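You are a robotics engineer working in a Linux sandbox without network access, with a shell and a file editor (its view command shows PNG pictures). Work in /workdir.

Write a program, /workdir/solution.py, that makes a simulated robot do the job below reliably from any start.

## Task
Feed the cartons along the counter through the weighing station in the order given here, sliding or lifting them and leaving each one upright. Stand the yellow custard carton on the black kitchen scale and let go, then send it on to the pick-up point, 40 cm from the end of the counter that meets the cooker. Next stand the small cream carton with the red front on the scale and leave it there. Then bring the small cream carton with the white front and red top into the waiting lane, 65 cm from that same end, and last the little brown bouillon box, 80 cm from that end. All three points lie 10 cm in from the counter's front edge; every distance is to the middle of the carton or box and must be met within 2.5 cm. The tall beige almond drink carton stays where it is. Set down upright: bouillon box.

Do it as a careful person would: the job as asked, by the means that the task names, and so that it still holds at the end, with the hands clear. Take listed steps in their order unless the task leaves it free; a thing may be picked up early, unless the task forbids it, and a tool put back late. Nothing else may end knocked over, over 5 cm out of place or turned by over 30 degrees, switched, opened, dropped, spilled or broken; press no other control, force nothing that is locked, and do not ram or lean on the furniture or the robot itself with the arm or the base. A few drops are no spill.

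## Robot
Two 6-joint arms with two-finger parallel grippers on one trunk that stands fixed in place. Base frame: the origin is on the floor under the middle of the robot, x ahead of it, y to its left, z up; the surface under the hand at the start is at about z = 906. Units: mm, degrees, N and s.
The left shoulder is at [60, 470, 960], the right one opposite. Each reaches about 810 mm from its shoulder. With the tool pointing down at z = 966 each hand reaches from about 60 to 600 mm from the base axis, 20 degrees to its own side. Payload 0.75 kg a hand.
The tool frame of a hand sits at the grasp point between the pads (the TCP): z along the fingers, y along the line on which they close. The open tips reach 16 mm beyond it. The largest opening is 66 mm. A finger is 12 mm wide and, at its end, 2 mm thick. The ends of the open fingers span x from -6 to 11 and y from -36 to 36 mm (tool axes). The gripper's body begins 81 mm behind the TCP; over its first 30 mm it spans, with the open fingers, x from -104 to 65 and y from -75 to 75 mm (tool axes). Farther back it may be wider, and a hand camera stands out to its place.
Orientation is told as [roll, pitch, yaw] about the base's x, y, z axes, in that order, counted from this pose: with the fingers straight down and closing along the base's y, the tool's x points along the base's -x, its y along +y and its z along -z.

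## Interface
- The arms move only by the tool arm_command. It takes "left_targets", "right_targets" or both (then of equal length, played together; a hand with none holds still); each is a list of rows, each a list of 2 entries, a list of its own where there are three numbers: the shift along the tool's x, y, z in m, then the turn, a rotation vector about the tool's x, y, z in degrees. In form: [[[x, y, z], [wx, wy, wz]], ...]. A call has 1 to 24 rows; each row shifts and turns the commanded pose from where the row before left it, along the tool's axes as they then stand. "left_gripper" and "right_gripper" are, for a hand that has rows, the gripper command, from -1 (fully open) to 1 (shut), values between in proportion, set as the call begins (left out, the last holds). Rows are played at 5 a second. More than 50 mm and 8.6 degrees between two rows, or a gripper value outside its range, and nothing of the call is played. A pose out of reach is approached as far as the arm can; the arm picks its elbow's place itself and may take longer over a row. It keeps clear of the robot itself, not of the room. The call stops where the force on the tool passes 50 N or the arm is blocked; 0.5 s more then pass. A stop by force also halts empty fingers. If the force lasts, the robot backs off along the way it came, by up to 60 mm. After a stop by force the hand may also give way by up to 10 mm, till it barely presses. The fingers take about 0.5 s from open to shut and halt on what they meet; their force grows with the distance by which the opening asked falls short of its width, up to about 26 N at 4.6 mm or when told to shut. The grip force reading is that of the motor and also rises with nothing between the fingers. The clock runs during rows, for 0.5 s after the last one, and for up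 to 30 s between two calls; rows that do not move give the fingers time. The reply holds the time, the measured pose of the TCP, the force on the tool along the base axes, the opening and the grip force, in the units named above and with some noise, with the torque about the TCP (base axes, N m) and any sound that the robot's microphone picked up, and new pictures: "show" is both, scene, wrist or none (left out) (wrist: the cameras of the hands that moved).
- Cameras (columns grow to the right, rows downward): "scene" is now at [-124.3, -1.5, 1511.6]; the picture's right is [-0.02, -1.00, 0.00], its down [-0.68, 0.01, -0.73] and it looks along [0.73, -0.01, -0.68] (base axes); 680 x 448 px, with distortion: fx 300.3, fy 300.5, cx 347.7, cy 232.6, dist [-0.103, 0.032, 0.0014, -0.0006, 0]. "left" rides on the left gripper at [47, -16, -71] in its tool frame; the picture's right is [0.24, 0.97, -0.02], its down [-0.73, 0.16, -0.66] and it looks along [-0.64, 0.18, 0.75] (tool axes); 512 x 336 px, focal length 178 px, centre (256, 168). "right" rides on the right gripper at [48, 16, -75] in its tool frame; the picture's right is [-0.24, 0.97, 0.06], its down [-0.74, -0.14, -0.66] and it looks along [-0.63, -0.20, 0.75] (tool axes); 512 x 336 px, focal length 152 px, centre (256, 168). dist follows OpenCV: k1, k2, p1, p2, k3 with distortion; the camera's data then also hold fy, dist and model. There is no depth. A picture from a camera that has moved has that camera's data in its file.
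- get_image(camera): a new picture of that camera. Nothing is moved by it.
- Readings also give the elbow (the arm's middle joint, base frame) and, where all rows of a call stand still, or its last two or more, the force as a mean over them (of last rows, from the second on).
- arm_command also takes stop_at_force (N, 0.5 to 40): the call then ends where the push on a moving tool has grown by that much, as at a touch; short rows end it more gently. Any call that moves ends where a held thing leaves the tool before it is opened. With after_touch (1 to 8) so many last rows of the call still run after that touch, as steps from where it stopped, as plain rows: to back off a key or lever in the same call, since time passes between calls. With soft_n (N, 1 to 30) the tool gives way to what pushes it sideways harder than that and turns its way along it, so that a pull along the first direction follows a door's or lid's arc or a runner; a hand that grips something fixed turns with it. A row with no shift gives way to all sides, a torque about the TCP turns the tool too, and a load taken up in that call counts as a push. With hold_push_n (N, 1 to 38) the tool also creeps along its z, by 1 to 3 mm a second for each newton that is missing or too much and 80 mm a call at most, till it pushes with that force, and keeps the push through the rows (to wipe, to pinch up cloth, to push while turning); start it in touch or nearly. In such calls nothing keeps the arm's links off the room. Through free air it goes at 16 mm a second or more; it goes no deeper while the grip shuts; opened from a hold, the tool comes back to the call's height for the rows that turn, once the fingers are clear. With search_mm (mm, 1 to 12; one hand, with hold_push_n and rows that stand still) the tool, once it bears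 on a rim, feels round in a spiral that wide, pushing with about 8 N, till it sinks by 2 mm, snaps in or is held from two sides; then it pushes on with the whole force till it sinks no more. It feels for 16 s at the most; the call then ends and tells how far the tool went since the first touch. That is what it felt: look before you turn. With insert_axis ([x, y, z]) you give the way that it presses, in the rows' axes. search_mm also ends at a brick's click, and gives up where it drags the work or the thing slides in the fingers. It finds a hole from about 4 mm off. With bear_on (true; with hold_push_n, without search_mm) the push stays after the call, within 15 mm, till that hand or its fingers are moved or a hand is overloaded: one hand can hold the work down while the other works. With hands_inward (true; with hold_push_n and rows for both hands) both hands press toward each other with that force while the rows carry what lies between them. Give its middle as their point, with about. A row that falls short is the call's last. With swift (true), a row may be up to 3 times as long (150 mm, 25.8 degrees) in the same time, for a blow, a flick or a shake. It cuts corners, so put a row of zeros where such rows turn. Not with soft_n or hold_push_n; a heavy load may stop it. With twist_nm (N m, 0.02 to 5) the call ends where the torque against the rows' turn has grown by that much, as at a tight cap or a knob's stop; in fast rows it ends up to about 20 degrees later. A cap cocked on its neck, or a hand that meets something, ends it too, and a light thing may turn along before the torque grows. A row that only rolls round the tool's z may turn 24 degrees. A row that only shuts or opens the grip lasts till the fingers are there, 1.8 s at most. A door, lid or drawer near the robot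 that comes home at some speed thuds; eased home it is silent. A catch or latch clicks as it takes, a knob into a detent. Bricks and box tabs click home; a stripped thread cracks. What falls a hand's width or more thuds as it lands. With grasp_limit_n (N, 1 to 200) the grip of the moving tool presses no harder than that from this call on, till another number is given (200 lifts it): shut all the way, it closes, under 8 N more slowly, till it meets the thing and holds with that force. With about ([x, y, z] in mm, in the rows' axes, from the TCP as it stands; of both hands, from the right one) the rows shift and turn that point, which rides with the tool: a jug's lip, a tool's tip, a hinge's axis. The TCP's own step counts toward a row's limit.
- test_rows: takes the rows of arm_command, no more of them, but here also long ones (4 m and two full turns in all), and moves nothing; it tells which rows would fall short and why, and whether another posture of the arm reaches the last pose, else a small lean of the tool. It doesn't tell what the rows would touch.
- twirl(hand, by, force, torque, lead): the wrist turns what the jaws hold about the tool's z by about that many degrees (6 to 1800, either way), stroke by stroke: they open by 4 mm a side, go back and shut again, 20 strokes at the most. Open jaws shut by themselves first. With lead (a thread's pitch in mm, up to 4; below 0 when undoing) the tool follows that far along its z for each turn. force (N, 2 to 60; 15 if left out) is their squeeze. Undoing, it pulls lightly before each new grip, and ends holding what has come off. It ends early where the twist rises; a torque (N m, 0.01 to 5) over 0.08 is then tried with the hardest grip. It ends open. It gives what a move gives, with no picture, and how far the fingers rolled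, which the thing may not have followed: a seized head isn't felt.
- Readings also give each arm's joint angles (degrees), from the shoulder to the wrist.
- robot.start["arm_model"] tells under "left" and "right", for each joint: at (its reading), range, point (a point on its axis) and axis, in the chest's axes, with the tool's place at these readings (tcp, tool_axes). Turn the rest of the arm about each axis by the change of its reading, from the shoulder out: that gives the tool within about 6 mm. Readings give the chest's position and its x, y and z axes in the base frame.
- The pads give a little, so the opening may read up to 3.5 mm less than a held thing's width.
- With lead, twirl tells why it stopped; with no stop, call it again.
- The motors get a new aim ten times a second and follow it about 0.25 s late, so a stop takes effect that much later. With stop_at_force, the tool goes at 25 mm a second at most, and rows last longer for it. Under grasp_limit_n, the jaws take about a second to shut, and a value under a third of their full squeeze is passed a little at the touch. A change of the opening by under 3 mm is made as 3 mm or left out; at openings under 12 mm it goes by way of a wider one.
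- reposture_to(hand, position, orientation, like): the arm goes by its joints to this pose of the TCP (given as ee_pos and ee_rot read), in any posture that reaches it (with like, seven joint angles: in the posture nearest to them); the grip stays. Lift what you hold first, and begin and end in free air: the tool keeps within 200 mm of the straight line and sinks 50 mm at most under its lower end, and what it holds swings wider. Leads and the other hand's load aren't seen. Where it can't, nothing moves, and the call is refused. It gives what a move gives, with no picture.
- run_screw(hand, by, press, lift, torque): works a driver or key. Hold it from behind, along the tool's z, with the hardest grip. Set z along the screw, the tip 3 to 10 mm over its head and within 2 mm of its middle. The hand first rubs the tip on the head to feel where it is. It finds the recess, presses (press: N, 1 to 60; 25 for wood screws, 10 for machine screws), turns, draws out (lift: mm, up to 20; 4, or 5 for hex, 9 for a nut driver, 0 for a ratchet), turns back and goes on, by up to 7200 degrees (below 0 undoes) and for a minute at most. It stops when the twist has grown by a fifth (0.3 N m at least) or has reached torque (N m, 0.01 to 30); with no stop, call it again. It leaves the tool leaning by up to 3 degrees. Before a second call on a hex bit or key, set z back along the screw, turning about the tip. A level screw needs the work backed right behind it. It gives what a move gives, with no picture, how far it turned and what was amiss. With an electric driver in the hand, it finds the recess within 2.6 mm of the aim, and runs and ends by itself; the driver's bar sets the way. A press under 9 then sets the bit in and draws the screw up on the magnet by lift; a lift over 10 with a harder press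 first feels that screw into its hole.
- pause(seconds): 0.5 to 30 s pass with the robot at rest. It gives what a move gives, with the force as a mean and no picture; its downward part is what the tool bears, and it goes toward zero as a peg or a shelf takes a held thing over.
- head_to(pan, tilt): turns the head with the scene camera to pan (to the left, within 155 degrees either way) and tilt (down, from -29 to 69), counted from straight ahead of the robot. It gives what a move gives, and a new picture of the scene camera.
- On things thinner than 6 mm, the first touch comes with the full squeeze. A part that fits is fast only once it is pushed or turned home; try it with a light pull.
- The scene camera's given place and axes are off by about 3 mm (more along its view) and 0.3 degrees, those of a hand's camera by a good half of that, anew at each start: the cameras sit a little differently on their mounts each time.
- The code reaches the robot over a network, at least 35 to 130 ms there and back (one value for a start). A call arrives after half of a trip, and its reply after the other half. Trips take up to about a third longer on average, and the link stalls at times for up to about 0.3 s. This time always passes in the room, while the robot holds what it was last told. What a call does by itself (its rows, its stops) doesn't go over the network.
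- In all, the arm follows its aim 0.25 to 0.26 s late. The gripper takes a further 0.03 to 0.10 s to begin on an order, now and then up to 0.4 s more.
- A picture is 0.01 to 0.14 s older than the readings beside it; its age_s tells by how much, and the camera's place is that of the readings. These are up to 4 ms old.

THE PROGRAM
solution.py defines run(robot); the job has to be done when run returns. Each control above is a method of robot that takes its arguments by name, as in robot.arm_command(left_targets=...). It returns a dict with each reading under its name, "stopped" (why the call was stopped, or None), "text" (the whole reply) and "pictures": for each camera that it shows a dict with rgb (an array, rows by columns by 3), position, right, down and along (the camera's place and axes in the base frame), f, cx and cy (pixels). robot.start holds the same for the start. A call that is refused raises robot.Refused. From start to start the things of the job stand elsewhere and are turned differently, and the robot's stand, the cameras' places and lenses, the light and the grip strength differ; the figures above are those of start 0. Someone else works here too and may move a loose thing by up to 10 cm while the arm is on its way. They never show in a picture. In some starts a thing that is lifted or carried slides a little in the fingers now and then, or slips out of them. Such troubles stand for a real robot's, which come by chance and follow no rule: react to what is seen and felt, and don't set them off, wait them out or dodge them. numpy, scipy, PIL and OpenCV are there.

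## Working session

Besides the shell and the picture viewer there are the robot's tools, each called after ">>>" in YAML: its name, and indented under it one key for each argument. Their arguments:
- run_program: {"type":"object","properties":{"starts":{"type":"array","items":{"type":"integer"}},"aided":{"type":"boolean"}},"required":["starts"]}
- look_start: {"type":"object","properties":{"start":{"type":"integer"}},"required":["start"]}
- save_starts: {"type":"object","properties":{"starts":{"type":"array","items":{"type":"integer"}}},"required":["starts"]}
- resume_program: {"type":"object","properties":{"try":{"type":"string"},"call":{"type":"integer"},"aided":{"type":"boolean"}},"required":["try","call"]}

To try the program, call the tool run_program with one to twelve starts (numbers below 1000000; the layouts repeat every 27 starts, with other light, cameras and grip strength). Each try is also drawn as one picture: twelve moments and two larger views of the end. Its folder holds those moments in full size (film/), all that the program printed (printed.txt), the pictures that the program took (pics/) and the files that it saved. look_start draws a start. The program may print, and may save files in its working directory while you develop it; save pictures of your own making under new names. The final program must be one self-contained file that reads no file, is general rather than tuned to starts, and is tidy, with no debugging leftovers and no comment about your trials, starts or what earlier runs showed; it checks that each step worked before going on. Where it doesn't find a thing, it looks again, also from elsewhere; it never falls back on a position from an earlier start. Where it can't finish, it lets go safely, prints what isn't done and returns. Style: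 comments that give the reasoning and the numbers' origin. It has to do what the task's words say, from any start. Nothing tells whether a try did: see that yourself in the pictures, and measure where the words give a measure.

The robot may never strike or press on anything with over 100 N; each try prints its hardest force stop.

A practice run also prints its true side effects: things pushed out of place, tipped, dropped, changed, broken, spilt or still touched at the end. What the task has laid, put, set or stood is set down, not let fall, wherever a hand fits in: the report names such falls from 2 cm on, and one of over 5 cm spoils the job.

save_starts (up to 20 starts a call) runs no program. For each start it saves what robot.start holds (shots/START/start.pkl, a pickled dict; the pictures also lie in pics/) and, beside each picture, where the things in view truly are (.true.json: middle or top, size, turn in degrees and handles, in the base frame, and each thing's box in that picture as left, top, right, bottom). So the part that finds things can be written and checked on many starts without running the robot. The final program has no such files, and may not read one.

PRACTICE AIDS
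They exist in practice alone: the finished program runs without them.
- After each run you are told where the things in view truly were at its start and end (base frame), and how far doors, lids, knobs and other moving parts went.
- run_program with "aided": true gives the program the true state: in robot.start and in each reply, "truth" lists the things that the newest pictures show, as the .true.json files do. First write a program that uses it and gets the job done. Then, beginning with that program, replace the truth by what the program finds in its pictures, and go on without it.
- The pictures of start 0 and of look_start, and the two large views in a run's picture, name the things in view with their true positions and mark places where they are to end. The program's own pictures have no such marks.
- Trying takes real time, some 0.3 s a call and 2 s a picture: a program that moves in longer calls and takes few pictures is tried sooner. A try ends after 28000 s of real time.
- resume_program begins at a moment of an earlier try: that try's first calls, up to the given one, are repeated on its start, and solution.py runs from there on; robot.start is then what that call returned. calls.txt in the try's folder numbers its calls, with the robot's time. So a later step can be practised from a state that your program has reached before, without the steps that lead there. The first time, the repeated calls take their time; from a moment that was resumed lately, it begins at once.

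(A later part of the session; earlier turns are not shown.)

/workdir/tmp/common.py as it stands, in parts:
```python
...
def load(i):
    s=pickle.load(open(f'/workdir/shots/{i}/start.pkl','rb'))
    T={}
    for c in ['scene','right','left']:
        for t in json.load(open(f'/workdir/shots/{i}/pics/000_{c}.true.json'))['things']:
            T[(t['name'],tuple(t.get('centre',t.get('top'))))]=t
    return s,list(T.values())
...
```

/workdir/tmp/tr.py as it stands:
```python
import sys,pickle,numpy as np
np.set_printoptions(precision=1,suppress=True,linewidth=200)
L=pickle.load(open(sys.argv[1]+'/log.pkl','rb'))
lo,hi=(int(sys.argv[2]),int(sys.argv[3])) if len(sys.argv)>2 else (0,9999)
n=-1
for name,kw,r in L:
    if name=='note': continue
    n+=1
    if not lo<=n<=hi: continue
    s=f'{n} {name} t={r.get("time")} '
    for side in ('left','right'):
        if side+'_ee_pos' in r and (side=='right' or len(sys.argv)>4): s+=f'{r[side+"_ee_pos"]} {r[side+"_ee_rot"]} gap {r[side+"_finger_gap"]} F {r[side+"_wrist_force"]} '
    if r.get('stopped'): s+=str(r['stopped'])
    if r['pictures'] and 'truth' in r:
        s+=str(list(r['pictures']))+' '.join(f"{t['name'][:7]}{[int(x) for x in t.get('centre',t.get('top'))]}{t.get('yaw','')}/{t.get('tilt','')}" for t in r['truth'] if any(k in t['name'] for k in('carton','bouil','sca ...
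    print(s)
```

>>> run_program:
  starts: [2,4,8,14,20,22]
  aided: true

```text
start 2: the program ran to its end; ended at 245 s after 91 calls; force stops 5, the hardest at 50 N; side effects: none; picture: runs/012_start2/film.png
truly, at the start (base frame, mm): custard carton middle [675.0, -92.0, 980.0], turned -92.0 degrees; kitchen scale pan top [693.0, 78.0, 932.0], turned -82.0 degrees; counter worktop top [632.0, -15.0, 914.0], turned -84.0 degrees; light cream carton middle [675.0, -217.0, 980.0], turned -69.0 degrees; light cream carton middle [646.0, -339.0, 980.0], turned -125.0 degrees; bouillon box middle [547.0, -410.0, 950.0], turned -84.0 degrees; lid middle [646.0, -339.0, 1045.0], turned -125.0 degrees; lid middle [675.0, -217.0, 1045.0], turned -69.0 degrees; lid middle [675.0, -92.0, 1045.0], turned -92.0 degrees; kitchen scale middle [675.0, 76.0, 923.0], turned -82.0 degrees
truly, at the end (base frame, mm): custard carton middle [658.0, -92.0, 980.0], turned -92.0 degrees; kitchen scale pan top [693.0, 78.0, 932.0], turned -82.0 degrees; counter worktop top [632.0, -15.0, 914.0], turned -84.0 degrees; light cream carton middle [675.0, -217.0, 980.0], turned -69.0 degrees; light cream carton middle [646.0, -339.0, 980.0], turned -125.0 degrees; bouillon box middle [547.0, -410.0, 950.0], turned -84.0 degrees; lid middle [658.0, -92.0, 1045.0], turned -92.0 degrees; lid middle [675.0, -217.0, 1045.0], turned -69.0 degrees; lid middle [646.0, -339.0, 1045.0], turned -125.0 degrees; blender speed dial middle [739.0, -266.0, 998.0], turned to 0.0 degrees (shut 0.0, open 120.0); saucepan lid middle [404.0, 676.0, 1049.0], turned 6.0 degrees; blender jug middle [813.0, -326.0, 1166.0], turned -114.0 degrees; saucepan middle [487.0, 684.0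, 983.0], turned 6.0 degrees; kitchen scale middle [675.0, 76.0, 923.0], turned -82.0 degrees; blender middle [824.0, -303.0, 989.0], turned -114.0 degrees; lid middle [899.0, -113.0, 1115.0], turned -91.0 degrees
truly, parts that move: cooker oven dial turns from 0 (shut) to 260 (open) degrees: 0 at the start, 0 to 0 on the way, 0 at the end; cooker front right knob turns from 0 (shut) to 160 (open) degrees: 0 at the start, 0 to 0 on the way, 0 at the end; cooker back right knob turns from 0 (shut) to 160 (open) degrees: 0 at the start, 0 to 0 on the way, 0 at the end; blender speed dial turns from 0 (shut) to 120 (open) degrees: 0 at the start, 0 to 0 on the way, 0 at the end; top counter drawer slides from 0 (shut) to 475 (open) mm: 0 at the start, 0 to 0 on the way, 0 at the end; kitchen scale tare button slides from 0 (shut) to 2 (open) mm: -0 at the start, -0 to -0 on the way, -0 at the end
The right arm stopped while moving the custard carton: stopped in row 4 (right hand): the force on the tool passed its limit at 50 N (the readings are from after the stop); the commanded pose is now the measured one
The right arm stopped while moving the custard carton: stopped in row 2 (right hand): the force on the tool passed its limit at 50 N (the readings are from after the stop); the commanded pose is now the measured one
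The right arm stopped while moving the custard carton: stopped in row 2 (right hand): the force on the tool passed its limit at 50 N (the readings are from after the stop); the commanded pose is now the measured one
The right arm stopped while moving the custard carton: stopped in row 2 (right hand): the force on the tool passed its limit at 50 N (the readings are from after the stop); the commanded pose is now the measured one
Stopped: no clear way was found to move the custard carton.
Not done: custard carton to the scale.
Not done: custard carton to the point 400 mm from the cooker.
Not done: red-fronted cream carton to the scale.
Not done: white-fronted cream carton to the point 650 mm from the cooker.
Not done: bouillon box to the point 800 mm from the cooker.

start 4: the program ran to its end; ended at 24 s after 9 calls; force stops 0; side effects: none; picture: runs/012_start4/film.png
truly, at the start (base frame, mm): custard carton middle [514.0, -85.0, 971.0], turned -94.0 degrees; kitchen scale pan top [572.0, 99.0, 922.0], turned -86.0 degrees; counter worktop top [588.0, 27.0, 904.0], turned -84.0 degrees; light cream carton middle [505.0, -179.0, 971.0], turned -133.0 degrees; light cream carton middle [485.0, -331.0, 971.0], turned -26.0 degrees; bouillon box middle [352.0, -394.0, 940.0], turned -84.0 degrees; lid middle [485.0, -331.0, 1035.0], turned -26.0 degrees; lid middle [505.0, -179.0, 1035.0], turned -133.0 degrees; kitchen scale tare button middle [471.0, 38.0, 923.0], slid to -0.0 (shut 0.0, open 2.0); lid middle [514.0, -85.0, 1035.0], turned -94.0 degrees; blender speed dial middle [617.0, -249.0, 989.0], turned to 0.0 degrees (shut 0.0, open 120.0); kitchen scale middle [554.0, 98.0, 913.0], turned -86.0 degrees; blender jug middle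 [704.0, -288.0, 1157.0], turned -99.0 degrees; blender lid middle [708.0, -264.0, 1267.0], turned -99.0 degrees; blender middle [708.0, -264.0, 979.0], turned -99.0 degrees
truly, at the end (base frame, mm): custard carton middle [514.0, -85.0, 971.0], turned -94.0 degrees; kitchen scale pan top [572.0, 99.0, 922.0], turned -86.0 degrees; counter worktop top [588.0, 27.0, 904.0], turned -84.0 degrees; light cream carton middle [505.0, -179.0, 971.0], turned -133.0 degrees; light cream carton middle [485.0, -331.0, 971.0], turned -26.0 degrees; bouillon box middle [352.0, -394.0, 940.0], turned -84.0 degrees; mug middle [152.0, -766.0, 952.0], turned 47.0 degrees; sponge middle [-75.0, -771.0, 921.0]; kettle switch middle [64.0, -942.0, 942.0], turned to 0.0 degrees (shut 0.0, open 14.0); kettle lid middle [126.0, -1033.0, 1119.0], turned to -0.0 degrees (shut 0.0, open 82.0); kitchen scale tare button middle [471.0, 38.0, 923.0], slid to -0.0 (shut 0.0, open 2.0); kettle middle [98.0, -1035.0, 1018.0], turned -174.0 degrees; kitchen scale middle [554.0, 98.0, 913.0], turned -86.0 degrees
truly, parts that move: kitchen scale tare button slides from 0 (shut) to 2 (open) mm: -0 at the start, -0 to -0 on the way, -0 at the end; blender speed dial turns from 0 (shut) to 120 (open) degrees: 0 at the start, 0 to 0 on the way, 0 at the end; kettle switch turns from 0 (shut) to 14 (open) degrees: 0 at the start, 0 to 0 on the way, 0 at the end; kettle lid turns from 0 (shut) to 82 (open) degrees: -0 at the start, -0 to -0 on the way, -0 at the end
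Stopped: row 5 steps farther than a row can; nothing moved.
Not done: custard carton to the scale.
Not done: custard carton to the point 400 mm from the cooker.
Not done: red-fronted cream carton to the scale.
Not done: white-fronted cream carton to the point 650 mm from the cooker.
Not done: bouillon box to the point 800 mm from the cooker.

start 8: the program ran to its end; ended at 239 s after 117 calls; force stops 0; side effects: none; picture: runs/012_start8/film.png
truly, at the start (base frame, mm): custard carton middle [478.0, -672.0, 979.0], turned -112.0 degrees; kitchen scale pan top [613.0, -613.0, 930.0], turned -142.0 degrees; light cream carton middle [365.0, -766.0, 979.0], turned 111.0 degrees; light cream carton middle [281.0, -856.0, 979.0], turned -45.0 degrees; bouillon box middle [150.0, -820.0, 948.0], turned -131.0 degrees; lid middle [478.0, -672.0, 1043.0], turned -112.0 degrees; kitchen scale tare button middle [505.0, -565.0, 931.0], slid to -0.0 (shut 0.0, open 2.0); lid middle [365.0, -766.0, 1043.0], turned 111.0 degrees; kitchen scale middle [602.0, -599.0, 921.0], turned -142.0 degrees; blender speed dial middle [405.0, -869.0, 997.0], turned to 0.0 degrees (shut 0.0, open 120.0)
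truly, at the end (base frame, mm): custard carton middle [445.0, -444.0, 979.0], turned -83.0 degrees; kitchen scale pan top [613.0, -613.0, 930.0], turned -142.0 degrees; counter worktop top [509.0, -688.0, 912.0], turned -131.0 degrees; light cream carton middle [606.0, -616.0, 997.0], turned 141.0 degrees; light cream carton middle [282.0, -631.0, 979.0], turned -37.0 degrees; bouillon box middle [183.0, -742.0, 948.0], turned -106.0 degrees; lid middle [282.0, -631.0, 1043.0], turned -37.0 degrees; blender speed dial middle [405.0, -869.0, 997.0], turned to 0.0 degrees (shut 0.0, open 120.0)
truly, parts that move: kitchen scale tare button slides from 0 (shut) to 2 (open) mm: -0 at the start, -0 to -0 on the way, -0 at the end; blender speed dial turns from 0 (shut) to 120 (open) degrees: 0 at the start, 0 to 0 on the way, 0 at the end; top counter drawer slides from 0 (shut) to 475 (open) mm: 0 at the start, 0 to 0 on the way, 0 at the end

start 14: the program ran to its end; ended at 261 s after 136 calls; force stops 0; side effects: none; picture: runs/012_start14/film.png
truly, at the start (base frame, mm): custard carton middle [514.0, -680.0, 979.0], turned -139.0 degrees; kitchen scale pan top [668.0, -539.0, 930.0], turned -128.0 degrees; counter worktop top [566.0, -645.0, 912.0], turned -129.0 degrees; light cream carton middle [415.0, -716.0, 979.0], turned -110.0 degrees; light cream carton middle [326.0, -807.0, 979.0], turned 68.0 degrees; bouillon box middle [213.0, -791.0, 948.0], turned -129.0 degrees; lid middle [326.0, -807.0, 1043.0], turned 68.0 degrees; lid middle [415.0, -716.0, 1043.0], turned -110.0 degrees; lid middle [514.0, -680.0, 1043.0], turned -139.0 degrees; blender jug middle [486.0, -929.0, 1165.0], turned -175.0 degrees; blender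 speed dial middle [503.0, -834.0, 997.0], turned to 0.0 degrees (shut 0.0, open 120.0); blender lid middle [511.0, -926.0, 1275.0], turned -175.0 degrees
truly, at the end (base frame, mm): custard carton middle [493.0, -401.0, 979.0], turned -103.0 degrees; kitchen scale pan top [668.0, -539.0, 930.0], turned -128.0 degrees; counter worktop top [566.0, -645.0, 912.0], turned -129.0 degrees; light cream carton middle [667.0, -545.0, 997.0], turned -91.0 degrees; light cream carton middle [337.0, -592.0, 979.0], turned 95.0 degrees; bouillon box middle [242.0, -709.0, 948.0], turned -103.0 degrees; lid middle [337.0, -592.0, 1043.0], turned 95.0 degrees
truly, parts that move: blender speed dial turns from 0 (shut) to 120 (open) degrees: 0 at the start, 0 to 0 on the way, 0 at the end; kitchen scale tare button slides from 0 (shut) to 2 (open) mm: -0 at the start, -0 to -0 on the way, -0 at the end; top counter drawer slides from 0 (shut) to 475 (open) mm: 0 at the start, 0 to 0 on the way, 0 at the end; right counter cupboard door turns from 0 (shut) to 94 (open) degrees: 0 at the start, 0 to 0 on the way, 0 at the end
The right arm stopped while moving the custard carton: stopped in row 5 (right hand): the held thing left the tool; the commanded pose is now the measured one
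The right arm stopped while moving the red-fronted cream carton: stopped in row 2 (right hand): the held thing left the tool; the commanded pose is now the measured one

start 20: the program ran to its end; ended at 239 s after 117 calls; force stops 0; side effects: none; picture: runs/012_start20/film.png
truly, at the start (base frame, mm): custard carton middle [579.0, -165.0, 977.0], turned -93.0 degrees; kitchen scale pan top [634.0, -6.0, 928.0], turned -102.0 degrees; counter worktop top [627.0, -8.0, 910.0], turned -83.0 degrees; light cream carton middle [596.0, -314.0, 977.0], turned -172.0 degrees; light cream carton middle [562.0, -452.0, 977.0], turned 172.0 degrees; bouillon box middle [438.0, -503.0, 946.0], turned -83.0 degrees; saucepan lid middle [389.0, 680.0, 1046.0], turned 7.0 degrees; saucepan middle [471.0, 689.0, 979.0], turned 7.0 degrees; lid middle [562.0, -452.0, 1041.0], turned 172.0 degrees; lid middle [596.0, -314.0, 1041.0], turned -172.0 degrees; wooden spatula middle [702.0, 433.0, 1068.0], turned 143.0 degrees; slotted spoon middle [688.0, 381.0, 1081.0], turned -157.0 degrees; lid middle [579.0, -165.0, 1041.0], turned -93.0 degrees; cooker oven dial middle [235.0, 581.0, 833.0], turned to 0.0 degrees (shut 0.0, open 260.0); whisk middle [735.0, 435.0, 1064.0], turned 124.0 degrees; wooden spoon middle [743.0, 352.0, 1069.0], turned -83.0 degrees
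truly, at the end (base frame, mm): custard carton middle [402.0, 110.0, 977.0], turned 89.0 degrees; kitchen scale pan top [634.0, -6.0, 928.0], turned -102.0 degrees; counter worktop top [627.0, -8.0, 910.0], turned -83.0 degrees; light cream carton middle [631.0, -15.0, 995.0], turned -125.0 degrees; light cream carton middle [433.0, -140.0, 977.0], turned -148.0 degrees; bouillon box middle [450.0, -287.0, 946.0], turned -58.0 degrees; saucepan lid middle [389.0, 680.0, 1046.0], turned 7.0 degrees; mug middle [179.0, -752.0, 958.0], turned 57.0 degrees; saucepan middle [471.0, 689.0, 979.0], turned 7.0 degrees; sponge middle [-21.0, -884.0, 927.0]; cooker oven dial middle [235.0, 581.0, 833.0], turned to 0.0 degrees (shut 0.0, open 260.0); cooker front right knob middle [222.0, 697.0, 833.0], turned to 0.0 degrees (shut 0.0, open 160.0); kettle switch middle [120.0, -985.0, 948.0], turned to 0.0 degrees (shut 0.0, open 14.0); cooker back right knob middle [209.0, 812.0, 833.0], turned to 0.0 degrees (shut 0.0, open 160.0); kettle lid middle [183.0, -1076.0, 1125.0], turned to -0.0 degrees (shut 0.0, open 82.0)
truly, parts that move: cooker oven dial turns from 0 (shut) to 260 (open) degrees: 0 at the start, 0 to 0 on the way, 0 at the end; cooker front right knob turns from 0 (shut) to 160 (open) degrees: 0 at the start, 0 to 0 on the way, 0 at the end; cooker back right knob turns from 0 (shut) to 160 (open) degrees: 0 at the start, 0 to 0 on the way, 0 at the end; blender speed dial turns from 0 (shut) to 120 (open) degrees: 0 at the start, 0 to 0 on the way, 0 at the end; kitchen scale tare button slides from 0 (shut) to 2 (open) mm: -0 at the start, -0 to -0 on the way, -0 at the end; top counter drawer slides from 0 (shut) to 475 (open) mm: 0 at the start, 0 to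 0 on the way, 0 at the end; microwave door turns from 0 (shut) to 100 (open) degrees: 0 at the start, 0 to 0 on the way, 0 at the end; kettle switch turns from 0 (shut) to 14 (open) degrees: 0 at the start, 0 to 0 on the way, 0 at the end

start 22: the program ran to its end; ended at 252 s after 136 calls; force stops 0; side effects: none; picture: runs/012_start22/film.png
truly, at the start (base frame, mm): custard carton middle [637.0, -292.0, 983.0], turned -93.0 degrees; kitchen scale pan top [702.0, -120.0, 934.0], turned -96.0 degrees; counter worktop top [679.0, -147.0, 916.0], turned -84.0 degrees; light cream carton middle [629.0, -424.0, 983.0], turned 113.0 degrees; light cream carton middle [604.0, -509.0, 983.0], turned 120.0 degrees; bouillon box middle [538.0, -589.0, 952.0], turned -84.0 degrees; saucepan lid middle [449.0, 543.0, 1052.0], turned 6.0 degrees; saucepan middle [531.0, 552.0, 985.0], turned 6.0 degrees; cooker oven dial middle [294.0, 447.0, 839.0], turned to 0.0 degrees (shut 0.0, open 260.0); cooker front right knob middle [282.0, 562.0, 839.0], turned to 0.0 degrees (shut 0.0, open 160.0); lid middle [604.0, -509.0, 1047.0], turned 120.0 degrees; cooker back right knob middle [270.0, 678.0, 839.0], turned to 0.0 degrees (shut 0.0, open 160.0); lid middle [629.0, -424.0, 1047.0], turned 113.0 degrees; lid middle [637.0, -292.0, 1047.0], turned -93.0 degrees; kitchen scale tare button middle [593.0, -164.0, 935.0], slid to -0.0 (shut 0.0, open 2.0)
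truly, at the end (base frame, mm): custard carton middle [461.0, -23.0, 983.0], turned -62.0 degrees; kitchen scale pan top [702.0, -120.0, 934.0], turned -96.0 degrees; counter worktop top [679.0, -147.0, 916.0], turned -84.0 degrees; light cream carton middle [702.0, -123.0, 1001.0], turned 159.0 degrees; light cream carton middle [483.0, -274.0, 983.0], turned 149.0 degrees; bouillon box middle [500.0, -421.0, 952.0], turned -59.0 degrees; saucepan lid middle [449.0, 543.0, 1052.0], turned 6.0 degrees; saucepan middle [531.0, 552.0, 985.0], turned 6.0 degrees; mug middle [204.0, -900.0, 964.0], turned 47.0 degrees; cooker front right knob middle [282.0, 562.0, 839.0], turned to 0.0 degrees (shut 0.0, open 160.0); cooker back right knob middle [270.0, 678.0, 839.0], turned to 0.0 degrees (shut 0.0, open 160.0); sponge middle [19.0, -949.0, 933.0]; cooker oven dial middle [294.0, 447.0, 839.0], turned to 0.0 degrees (shut 0.0, open 260.0); cooker back left knob middle [258.0, 794.0, 839.0], turned to 0.0 degrees (shut 0.0, open 160.0)
truly, parts that move: cooker oven dial turns from 0 (shut) to 260 (open) degrees: 0 at the start, 0 to 0 on the way, 0 at the end; cooker front right knob turns from 0 (shut) to 160 (open) degrees: 0 at the start, 0 to 0 on the way, 0 at the end; cooker back right knob turns from 0 (shut) to 160 (open) degrees: 0 at the start, 0 to 0 on the way, 0 at the end; kitchen scale tare button slides from 0 (shut) to 2 (open) mm: -0 at the start, -0 to -0 on the way, -0 at the end; cooker back left knob turns from 0 (shut) to 160 (open) degrees: 0 at the start, 0 to 0 on the way, 0 at the end; blender speed dial turns from 0 (shut) to 120 (open) degrees: 0 at the start, 0 to 0 on the way, 0 at the end; top counter drawer slides from 0 (shut) to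 475 (open) mm: 0 at the start, 0 to 0 on the way, 0 at the end
```

```bash
cd /workdir && cat > tmp/sc.py <<'E'
import sys,pickle,glob,os,numpy as np
H=lambda d:np.array([np.cos(np.radians(d)),np.sin(np.radians(d))])
def score(d):
    L=pickle.load(open(d+'/log.pkl','rb'));last={};cre=[];n=0;stops=0
    for name,kw,r in L:
        if name=='note':continue
        n+=1;stops+=bool(r.get('stopped'))
        if r['pictures'] and 'truth' in r:
            c=[t for t in r['truth'] if t['name']=='light cream carton']
            if len(c)==2: cre=c
            for t in r['truth']: last[t['name']]=t
    if not last: return d+' no truth'
    w=last['counter worktop top'] if 'counter worktop top' in last else last['counter worktop']
    g=lambda u:np.array(w['top'][:2])+(u-543)*H(w['yaw'])-208*H(w['yaw']+90)
    uv=lambda p,q:np.round([(np.array(p[:2])-q)@H(w['yaw']),(np.array(p[:2])-q)@H(w['yaw']+90)]).astype(int).tolist()
    pan=np.array(last['kitchen scale pan']['top'][:2])
    red=min(cre,key=lambda t:np.linalg.norm(t['centre'][:2]-pan));whi=[t for t in cre if t is not red][0]
    return f"{os.path.basename(d):16s} calls {n} stops {stops} cus {uv(last['custard carton']['centre'],g(400))} red {uv(red['centre'],pan)} whi {uv(whi['centre'],g(650))} bou {uv(last['bouillon box']['centre'],g(800))} tilts {[t['tilt'] for t in(last['custard carton'],red,whi,last['bouillon box'])]}"
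for p in sys.argv[1:]:
    for d in sorted(glob.glob(f'/workdir/runs/{p}*')):
        try: print(score(d))
        except Exception as e: print(d,repr(e))
E
python3 tmp/sc.py 011 012; cat runs/012_start2/trace.txt | cut -c1-170; cat runs/012_start4/trace.txt
```

```text
011_start0       calls 150 stops 0 cus [1, -1] red [6, -5] whi [2, 1] bou [2, 3] tilts [0, 0, 0, 0]
012_start14      calls 137 stops 2 cus [-1, -2] red [5, 3] whi [-4, -3] bou [-3, -4] tilts [0, 0, 0, 0]
012_start2       calls 92 stops 5 cus [222, 226] red [292, -49] whi [217, 188] bou [127, 82] tilts [0, 0, 0, 0]
012_start20      calls 118 stops 0 cus [-2, -1] red [9, -4] whi [0, -1] bou [-2, -2] tilts [0, 0, 0, 0]
012_start22      calls 137 stops 0 cus [-3, 4] red [3, 0] whi [-1, 0] bou [-3, 1] tilts [0, 0, 0, 0]
012_start4       calls 9 stops 0 cus [247, 123] red [269, -96] whi [238, 68] bou [137, -71] tilts [0, 0, 0, 0]
012_start8       calls 118 stops 0 cus [1, 0] red [7, -3] whi [-1, -1] bou [-2, -3] tilts [0, 0, 0, 0]
  8 search 1 sca[459 362   0 277] cus[626 342   0  86] red[749 329   0 110] whi[869 292   0  57] bou[932 187   0  95] 7s
 20 calib right 5 level 911.2 [ 0.2 -0.2  0.3 -0.5 -2.5  1.4] [ 0.8  0.9  1.9 -0.1  0.   0. ] [-1.9 -1.2  3.3  0.3 -0.3  0. ]
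 20 search 5 sca[461 361   0 277] cus[625 346   0  89] red[751 330   0 112] whi[870 291   0  55] bou[932 187   0  95] ble[857 485   0  10] alm[670 564   0  90] 63s
 21 PLAN custa right tilt 70 az [24. 22.] via [587 261] goal [550 175   0] lift 14.0 20s
 24   recheck sca[1 0 1] red[-1  1 -2] bou[-2  0 -1]
 24   recheck cus[-2 -2  1]
 26   near [-1.5  0.2  1.1  0.1] 45 0.76 0.78
 26   near [-1.8 -5.4  1.5 -9.2] 45 0.76 0.77
 26   near [-2.1 -0.2  1.3 29.4] 45 0.77 0.77
 28    settle [-5.  -2.1  3.3] -> [-0.2 -0.3 -0.9] 1
 29  pick True gap 25.7
 34    settle [ -0.4  -1.7 -12.3] -> [ 1.1  0.6 -2.4] 4
 35 EXC in send Stop('stopped in row 4 (right hand): the force on the tool passed its limit at 50 N (the readings are from after the stop); the commanded pose is now 
 38   recheck cus[-5  6  0]
 38 PLAN custa right tilt 70 az [26. 22.] via [579 246] goal [550 175   0] lift 14.0 16s
 41   recheck sca[0 0 0] red[-1  1  0] bou[1 0 0]
 41   recheck cus[-1 -1 -1]
 43   near [-1.4 -0.1  0.9 -0.2] 42 0.74 0.75
 43   near [ -1.1  -7.7   1.  -10.6] 42 0.74 0.75
 43   near [-0.9 -2.5  0.8 29.9] 42 0.74 0.75
 45    settle [-3.8 -1.3  3.2] -> [-0.1 -1.   0.7] 1
 46  pick True gap 26.0
 51 EXC in send Stop('stopped in row 2 (right hand): the force on the tool passed its limit at 50 N (the readings are from after the stop); the commanded pose is now 
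 51 EXC in settle Stop('stopped in row 2 (right hand): the force on the tool passed its limit at 50 N (the readings are from after the stop); the commanded pose is now 
 55   recheck cus[-4  1  1]
 55 PLAN custa right tilt 70 az [19. 22.] via [578 244] goal [550 175   0] lift 14.0 17s
 58   recheck sca[-1  0  0] red[ 0  0 -1]
 58   recheck cus[-1  0  0]
 60   near [-0.3  0.2  0.5  0. ] 46 0.82 0.86
 60   near [ -1.5  -3.    0.8 -11.1] 46 0.81 0.86
 60   near [-0.6 -0.   0.7 29.7] 46 0.82 0.86
 62    settle [-5.1 -1.2  2.4] -> [ 0.8 -0.7 -0.1] 1
 63  pick True gap 25.1
 69    settle [  0.1  -1.1 -20.5] -> [  1.3   1.3 -11.4] 5
 70 EXC in send Stop('stopped in row 2 (right hand): the force on the tool passed its limit at 50 N (the readings are from after the stop); the commanded pose is now 
 71 EXC in send Stop('stopped in row 5 (right hand): the force on the tool passed its limit at 50 N (the readings are from after the stop); the commanded pose is now 
 74   recheck cus[0 0 4]
 74 PLAN custa right tilt 70 az [41. 59.] via [577 242] goal [550 175   0] lift 14.0 18s
 77   recheck sca[0 0 0] red[ 1 -2  1] whi[1 0 2] bou[ 2 -1  0]
 77   recheck cus[ 1 -3 -4]
 79   near [-0.4 -0.6  0.9 -0.7] 40 0.69 0.67
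 79   near [-0.1 -0.4  0.4  8.8] 40 0.69 0.68
 79   near [ -0.   -0.1   0.5 -30.7] 40 0.69 0.67
 81    settle [-3.3 -3.1  4.1] -> [ 0.  -0.  -0.7] 1
 82  pick True gap 25.4
 87 EXC in send Stop('stopped in row 2 (right hand): the force on the tool passed its limit at 50 N (the readings are from after the stop); the commanded pose is now 
 87 EXC in settle Stop('stopped in row 2 (right hand): the force on the tool passed its limit at 50 N (the readings are from after the stop); the commanded pose is now 
 91   recheck cus[ 18 -19   1]
 91 EXC in plan Trouble('no clear way was found to move the custard carton')
 91 EXC in deliver Trouble('no clear way was found to move the custard carton')
  8 search 1 sca[469 279   0 273] cus[643 221   0  86] red[733 201   0  51] whi[883 170   0 153] bou[934  33   0  95] ble[839 400   0  18] alm[659 452   0 156] 7s
  8 EXC in send Refused('row 5 steps farther than a row can; nothing moved')
  8 EXC in calibrate Refused('row 5 steps farther than a row can; nothing moved')
```

```bash
cd /workdir && python3 tmp/tr.py runs/012_start2 18 46 | cut -c1-150; python3 tmp/tr.py runs/012_start4 0 9 x| cut -c1-250
```

```text
18 get_image t=None ['right']custard[675, -92, 980]-92.0/0 kitchen[693, 78, 932]-82.0/ light c[675, -217, 980]-69.0/0 light c[646, -339, 980]-125.0/0 
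19 arm_command t=49.6 [282.5, -172.2, 1142.9] [-1.4, -13.1, 41.0] gap 66.0 F [-7.0, -11.7, -12.5] 
20 get_image t=None ['right']custard[675, -92, 980]-92.0/0 kitchen[693, 78, 932]-82.0/ light c[675, -217, 980]-69.0/0 light c[646, -339, 980]-125.0/0 
21 get_image t=None ['scene']custard[675, -92, 980]-92.0/0 kitchen[693, 78, 932]-82.0/ light c[675, -217, 980]-69.0/0 light c[646, -339, 980]-125.0/0 
22 arm_command t=102.2 [593.2, -136.8, 1098.0] [-1.4, -54.9, 24.6] gap 66.0 F [-16.0, -10.9, -4.1] 
23 get_image t=None ['right']custard[675, -92, 980]-92.0/0 kitchen[693, 78, 932]-82.0/ light c[675, -217, 980]-69.0/0 light c[646, -339, 980]-125.0/0 
24 get_image t=None ['scene']custard[675, -92, 980]-92.0/0 kitchen[693, 78, 932]-82.0/ light c[675, -217, 980]-69.0/0 light c[646, -339, 980]-125.0/0 
25 arm_command t=104.9 [650.0, -114.8, 1061.7] [-2.6, -63.5, 25.4] gap 66.0 F [-17.8, -12.7, -2.0] 
26 get_image t=None ['right']custard[675, -92, 980]-92.0/0 kitchen[693, 78, 932]-82.0/ light c[675, -217, 980]-69.0/0 light c[646, -339, 980]-125.0/0 
27 arm_command t=107.0 [676.6, -103.1, 1045.8] [-3.9, -67.3, 26.3] gap 66.0 F [-17.9, -14.1, -1.1] 
28 arm_command t=107.9 [681.6, -101.4, 1041.6] [-3.1, -68.1, 25.5] gap 66.0 F [-18.8, -13.6, -0.2] 
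29 arm_command t=110.1 [681.9, -100.1, 1043.4] [-3.0, -68.1, 25.6] gap 25.7 F [-20.8, -14.6, -0.3] 
30 arm_command t=111.8 [680.9, -101.3, 1048.2] [-3.3, -66.3, 25.5] gap 25.7 F [-19.5, -13.6, -10.2] 
31 arm_command t=112.8 [681.2, -98.9, 1051.2] [-3.7, -67.3, 26.7] gap 25.7 F [-11.8, -7.8, -10.5] 
32 arm_command t=113.8 [682.6, -100.2, 1054.4] [-4.0, -67.7, 26.4] gap 25.7 F [-8.2, -7.3, -11.4] 
33 arm_command t=114.7 [682.3, -98.5, 1057.6] [-3.4, -67.7, 26.2] gap 26.0 F [-7.0, -6.0, -13.8] 
34 arm_command t=115.7 [682.6, -99.0, 1058.0] [-3.8, -67.9, 26.5] gap 26.0 F [24.0, 18.3, -2.6] 
35 arm_command t=116.9 [659.9, -91.9, 1046.4] [-4.6, -66.2, 26.7] gap 26.0 F [-19.7, -15.0, -3.2] stopped in row 4 (right hand): the force on the tool
36 arm_command t=119.9 [660.0, -91.6, 1046.4] [-4.7, -66.2, 26.8] gap 66.0 F [3.7, 2.6, 1.4] 
37 arm_command t=122.5 [571.2, -130.6, 1090.8] [-2.6, -53.9, 25.7] gap 66.0 F [17.5, 12.6, 3.3] 
38 get_image t=None ['right']custard[647, -77, 980]-93.0/0 kitchen[693, 78, 932]-82.0/ light c[675, -217, 980]-69.0/0 light c[646, -339, 980]-125.0/0 
39 arm_command t=139.6 [563.6, -128.6, 1101.3] [-1.9, -55.3, 26.9] gap 66.0 F [17.2, 13.4, 4.9] 
40 get_image t=None ['right']custard[647, -77, 980]-93.0/0 kitchen[693, 78, 932]-82.0/ light c[675, -217, 980]-69.0/0 light c[646, -339, 980]-125.0/0 
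41 get_image t=None ['scene']custard[647, -77, 980]-93.0/0 kitchen[693, 78, 932]-82.0/ light c[675, -217, 980]-69.0/0 light c[646, -339, 980]-125.0/0 
42 arm_command t=142.4 [621.3, -101.6, 1074.7] [-2.7, -64.7, 27.6] gap 66.0 F [-15.4, -13.2, -0.7] 
43 get_image t=None ['right']custard[647, -77, 980]-93.0/0 kitchen[693, 78, 932]-82.0/ light c[675, -217, 980]-69.0/0 light c[646, -339, 980]-125.0/0 
44 arm_command t=144.6 [650.0, -88.5, 1045.7] [-3.6, -67.5, 27.7] gap 66.0 F [-16.4, -12.1, 0.8] 
45 arm_command t=145.6 [653.9, -88.4, 1043.4] [-4.3, -68.3, 28.4] gap 66.0 F [-14.5, -12.6, 1.1] 
46 arm_command t=148.0 [653.8, -87.1, 1044.2] [-3.8, -68.3, 28.1] gap 26.0 F [-16.3, -14.0, 0.2] 
0 start t=0.0 [286.0, 49.4, 1118.1] [0.6, 0.4, -0.1] gap 66.0 F [0.4, -0.7, 0.6] [315.7, -274.9, 1119.4] [-0.3, 0.5, 0.0] gap 66.0 F [-0.3, 0.0, -0.3] ['scene', 'right', 'left']custard[514, -85, 971]-94.0/0 kitchen[572, 99, 922]-86.0/ light c[505, -1
1 arm_command t=1.6 [268.6, 82.8, 1150.1] [-0.7, 0.1, -0.1] gap 66.0 F [-10.0, 19.3, -15.4] [315.8, -274.8, 1119.4] [-0.3, 0.4, 0.0] gap 66.0 F [3.7, 0.9, 4.2] 
2 arm_command t=2.6 [270.3, 79.9, 1158.8] [1.0, 1.0, -2.3] gap 66.0 F [-10.4, 19.9, -15.8] [315.8, -274.8, 1119.4] [-0.3, 0.4, 0.0] gap 66.0 F [3.2, 1.5, 4.2] 
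3 arm_command t=5.0 [182.5, 225.0, 1131.3] [-1.4, -8.9, 44.1] gap 66.0 F [5.5, -12.3, 6.4] [315.8, -274.8, 1119.4] [-0.3, 0.4, 0.0] gap 66.0 F [3.6, 0.8, 3.3] 
4 arm_command t=6.5 [182.4, 225.0, 1131.3] [-1.4, -8.9, 44.1] gap 66.0 F [5.8, -11.5, 6.0] [316.2, -274.6, 1180.3] [-0.2, 0.4, -0.1] gap 66.0 F [-10.9, -8.2, -12.7] 
5 arm_command t=11.2 [182.4, 225.0, 1131.3] [-1.4, -8.9, 44.1] gap 66.0 F [6.1, -11.9, 6.4] [187.3, -622.6, 1177.4] [0.9, 0.5, -49.4] gap 66.0 F [4.9, -4.2, 8.9] 
6 arm_command t=13.2 [182.4, 225.0, 1131.3] [-1.4, -8.9, 44.1] gap 66.0 F [4.8, -12.2, 6.3] [60.0, -669.1, 1177.1] [0.2, 0.5, -89.7] gap 66.0 F [1.2, -5.8, 8.8] 
7 head_to t=14.4 [182.4, 225.0, 1131.3] [-1.4, -8.9, 44.1] gap 66.0 F [5.3, -12.0, 5.8] [59.6, -669.1, 1177.1] [0.2, 0.5, -89.8] gap 66.0 F [0.9, -3.8, 4.8] ['scene']custard[514, -85, 971]-94.0/0 kitchen[572, 99, 922]-86.0/ light c[505, -179, 971]-13
8 head_to t=15.9 [182.4, 225.0, 1131.3] [-1.4, -8.9, 44.1] gap 66.0 F [5.6, -12.3, 6.4] [59.6, -669.1, 1177.1] [0.2, 0.5, -89.8] gap 66.0 F [2.3, -4.1, 5.0] ['scene']custard[514, -85, 971]-94.0/0 kitchen[572, 99, 922]-86.0/ light c[505, -179, 971]-13
```

```bash
cd /workdir && python3 - <<'E'
import pickle,numpy as np,glob
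np.set_printoptions(precision=1,suppress=True,linewidth=200)
L=pickle.load(open('runs/012_start4/log.pkl','rb'))
s=L[0][2]
for side in('left','right'):
    print(side,s[side+'_joint angles'],s[side+'_elbow']);a=s['arm_model'][side];print(np.array(a['point']).tolist(),a['range'],a['at'])
for name,kw,r in L:
    if kw=='send': print(r['side'],len(r['aims']),'q0',r['q0'],'aim',r['aims'][-1],'q',r['q'])
for i in range(27):
    s=pickle.load(open(f'shots/{i}/start.pkl','rb'))
    print(i,np.array(s['arm_model']['left']['point'][1]),np.array(s['left_ee_pos']),np.array(s['right_ee_pos']),end=' | ' if i%2==0 else '\n')
E
```

```text
left [61.7, 33.2, 0.0, 29.0, 0.2, 118.5, 61.6] [161.9, 281.1, 1178.0]
[[60.0, 470.0, -48.0], [60.0, 470.0, 0.0], [60.0, 470.0, 0.0], [161.6, 281.4, 218.3], [245.6, 125.5, 311.3], [287.6, 47.6, 357.8], [286.7, 48.6, 253.1]] [[-175.0, 175.0], [-104.0, 70.0], [0.0, 0.0], [2.0, 178.0], [-175.0, 175.0], [-105.0, 126.0], [-175.0, 175.0]] [61.69, 33.24, 0.0, 29.03, 0.16, 118.45, 61.64]
right [37.3, -5.8, 0.0, 85.3, 0.1, 101.1, 37.3] [82.9, -451.9, 1264.0]
[[60.0, -470.0, -48.1], [60.0, -470.0, 0.0], [60.0, -470.0, 0.0], [83.0, -452.5, 304.5], [239.4, -333.3, 340.8], [317.6, -273.7, 359.0], [316.6, -274.3, 254.3]] [[-175.0, 175.0], [-104.0, 70.0], [0.0, 0.0], [2.0, 178.0], [-175.0, 175.0], [-105.0, 126.0], [-175.0, 175.0]] [37.31, -5.8, 0.0, 85.33, 0.07, 101.1, 37.3]
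left 5 q0 [ 61.7  33.4  28.8   0.1 118.6  61.6] aim [ 61.5  51.9 -17.3   0.7 145.7  62.1] q [ 61.5  22.6  40.4   0.5 116.4  61.6]
left 20 q0 [ 61.5  22.6  40.4   0.5 116.4  61.6] aim [  1.7 -19.7  85.3  -0.1 120.6   0.1] q [ 61.5  29.   27.7   0.5 124.7  59.4]
left 9 q0 [ 61.5  29.   27.7   0.5 124.7  59.4] aim [-51.1 -31.7  97.3  -0.6 110.1  -6.2] q [ 69.8 -13.7  91.5  -8.9 104.3 111.7]
right 4 q0 [ 37.3  -5.8  85.3   0.1 101.1  37.3] aim [ 37.1  -1.8  68.9   0.5 113.8  37.2] q [ 37.3  -2.2  69.    0.1 113.6  37.4]
right 20 q0 [ 37.3  -2.2  69.    0.1 113.6  37.4] aim [-50.1 -25.9  91.6   0.2 114.4  -0.4] q [-51.1 -25.3  91.6   1.  114.2  -1.3]
right 7 q0 [-51.1 -25.3  91.6   1.  114.2  -1.3] aim [-89.  -25.7  91.   -0.8 114.4   0.9] q [-90.2 -25.2  91.6   0.2 114.1  -0.5]
0 [ 60. 470.   0.] [ 300.5  469.8 1157.8] [ 330.3 -424.3 1160.9] | 1 [ 60. 470.   0.] [ 396.7  470.3 1112.4] [ 331.  -388.  1116.9]
2 [ 60. 470.   0.] [ 284.1   62.6 1126.9] [ 293.7 -198.3 1128. ] | 3 [ 60. 470.   0.] [ 396.5  469.7 1120.6] [ 370.9 -447.7 1125.2]
4 [ 60. 470.   0.] [ 286.    49.4 1118.1] [ 315.7 -274.9 1119.4] | 5 [ 60. 470.   0.] [ 299.8  470.  1157.5] [ 268.8 -321.2 1151.7]
6 [ 60. 470.   0.] [ 396.7  470.6 1118.8] [ 324.4 -388.9 1123.1] | 7 [ 60. 470.   0.] [ 300.4  469.8 1157.6] [ 254.2 -366.4 1191.9]
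8 [ 60. 470.   0.] [ 396.6  469.  1123.6] [ 348.5 -447.  1127.5] | 9 [ 60. 470.   0.] [ 300.   470.  1157.9] [ 287.1 -305.7 1188.7]
10 [ 60. 470.   0.] [ 300.5  470.4 1171.2] [ 316.9 -318.6 1174.2] | 11 [ 60. 470.   0.] [ 300.3  469.8 1157.7] [ 286.6 -390.1 1205.1]
12 [ 60. 470.   0.] [ 299.7  470.4 1157.5] [ 288.9 -303.3 1158.6] | 13 [ 60. 470.   0.] [ 300.2  469.6 1163.7] [ 304.1 -287.5 1167.9]
14 [ 60. 470.   0.] [ 300.2  470.7 1157.2] [ 143.5 -719.8 1178.1] | 15 [ 60. 470.   0.] [ 300.4  470.1 1157.8] [ 358.8 -451.  1132.6]
16 [ 60. 470.   0.] [ 396.9  470.2 1114.5] [ 375.  -388.8 1118. ] | 17 [ 60. 470.   0.] [ 300.2  469.7 1157.5] [ 305.5 -287.  1133.7]
18 [ 60. 470.   0.] [ 299.9  469.5 1157.3] [ 282.7 -308.5 1152.5] | 19 [ 60. 470.   0.] [ 396.6  469.9 1121.3] [ 347.9 -399.2 1126. ]
20 [ 60. 470.   0.] [ 396.6  469.2 1121. ] [ 325.9 -334.4 1125.6] | 21 [ 60. 470.   0.] [ 396.7  470.7 1121.6] [ 293.8 -447.7 1125.1]
22 [ 60. 470.   0.] [ 300.1  470.3 1157.1] [ 259.5 -379.1 1131.8] | 23 [ 60. 470.   0.] [ 396.8  471.  1114.2] [ 374.8 -465.5 1118.7]
24 [ 60. 470.   0.] [ 300.9  469.9 1175.6] [ 310.3 -444.7 1179.3] | 25 [ 60. 470.   0.] [ 300.2  470.3 1161.2] [ 336.7 -497.2 1164.4]
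26 [ 60. 470.   0.] [ 300.2  469.6 1157.8] [ 256.9 -365.2 1135.3] | 
```

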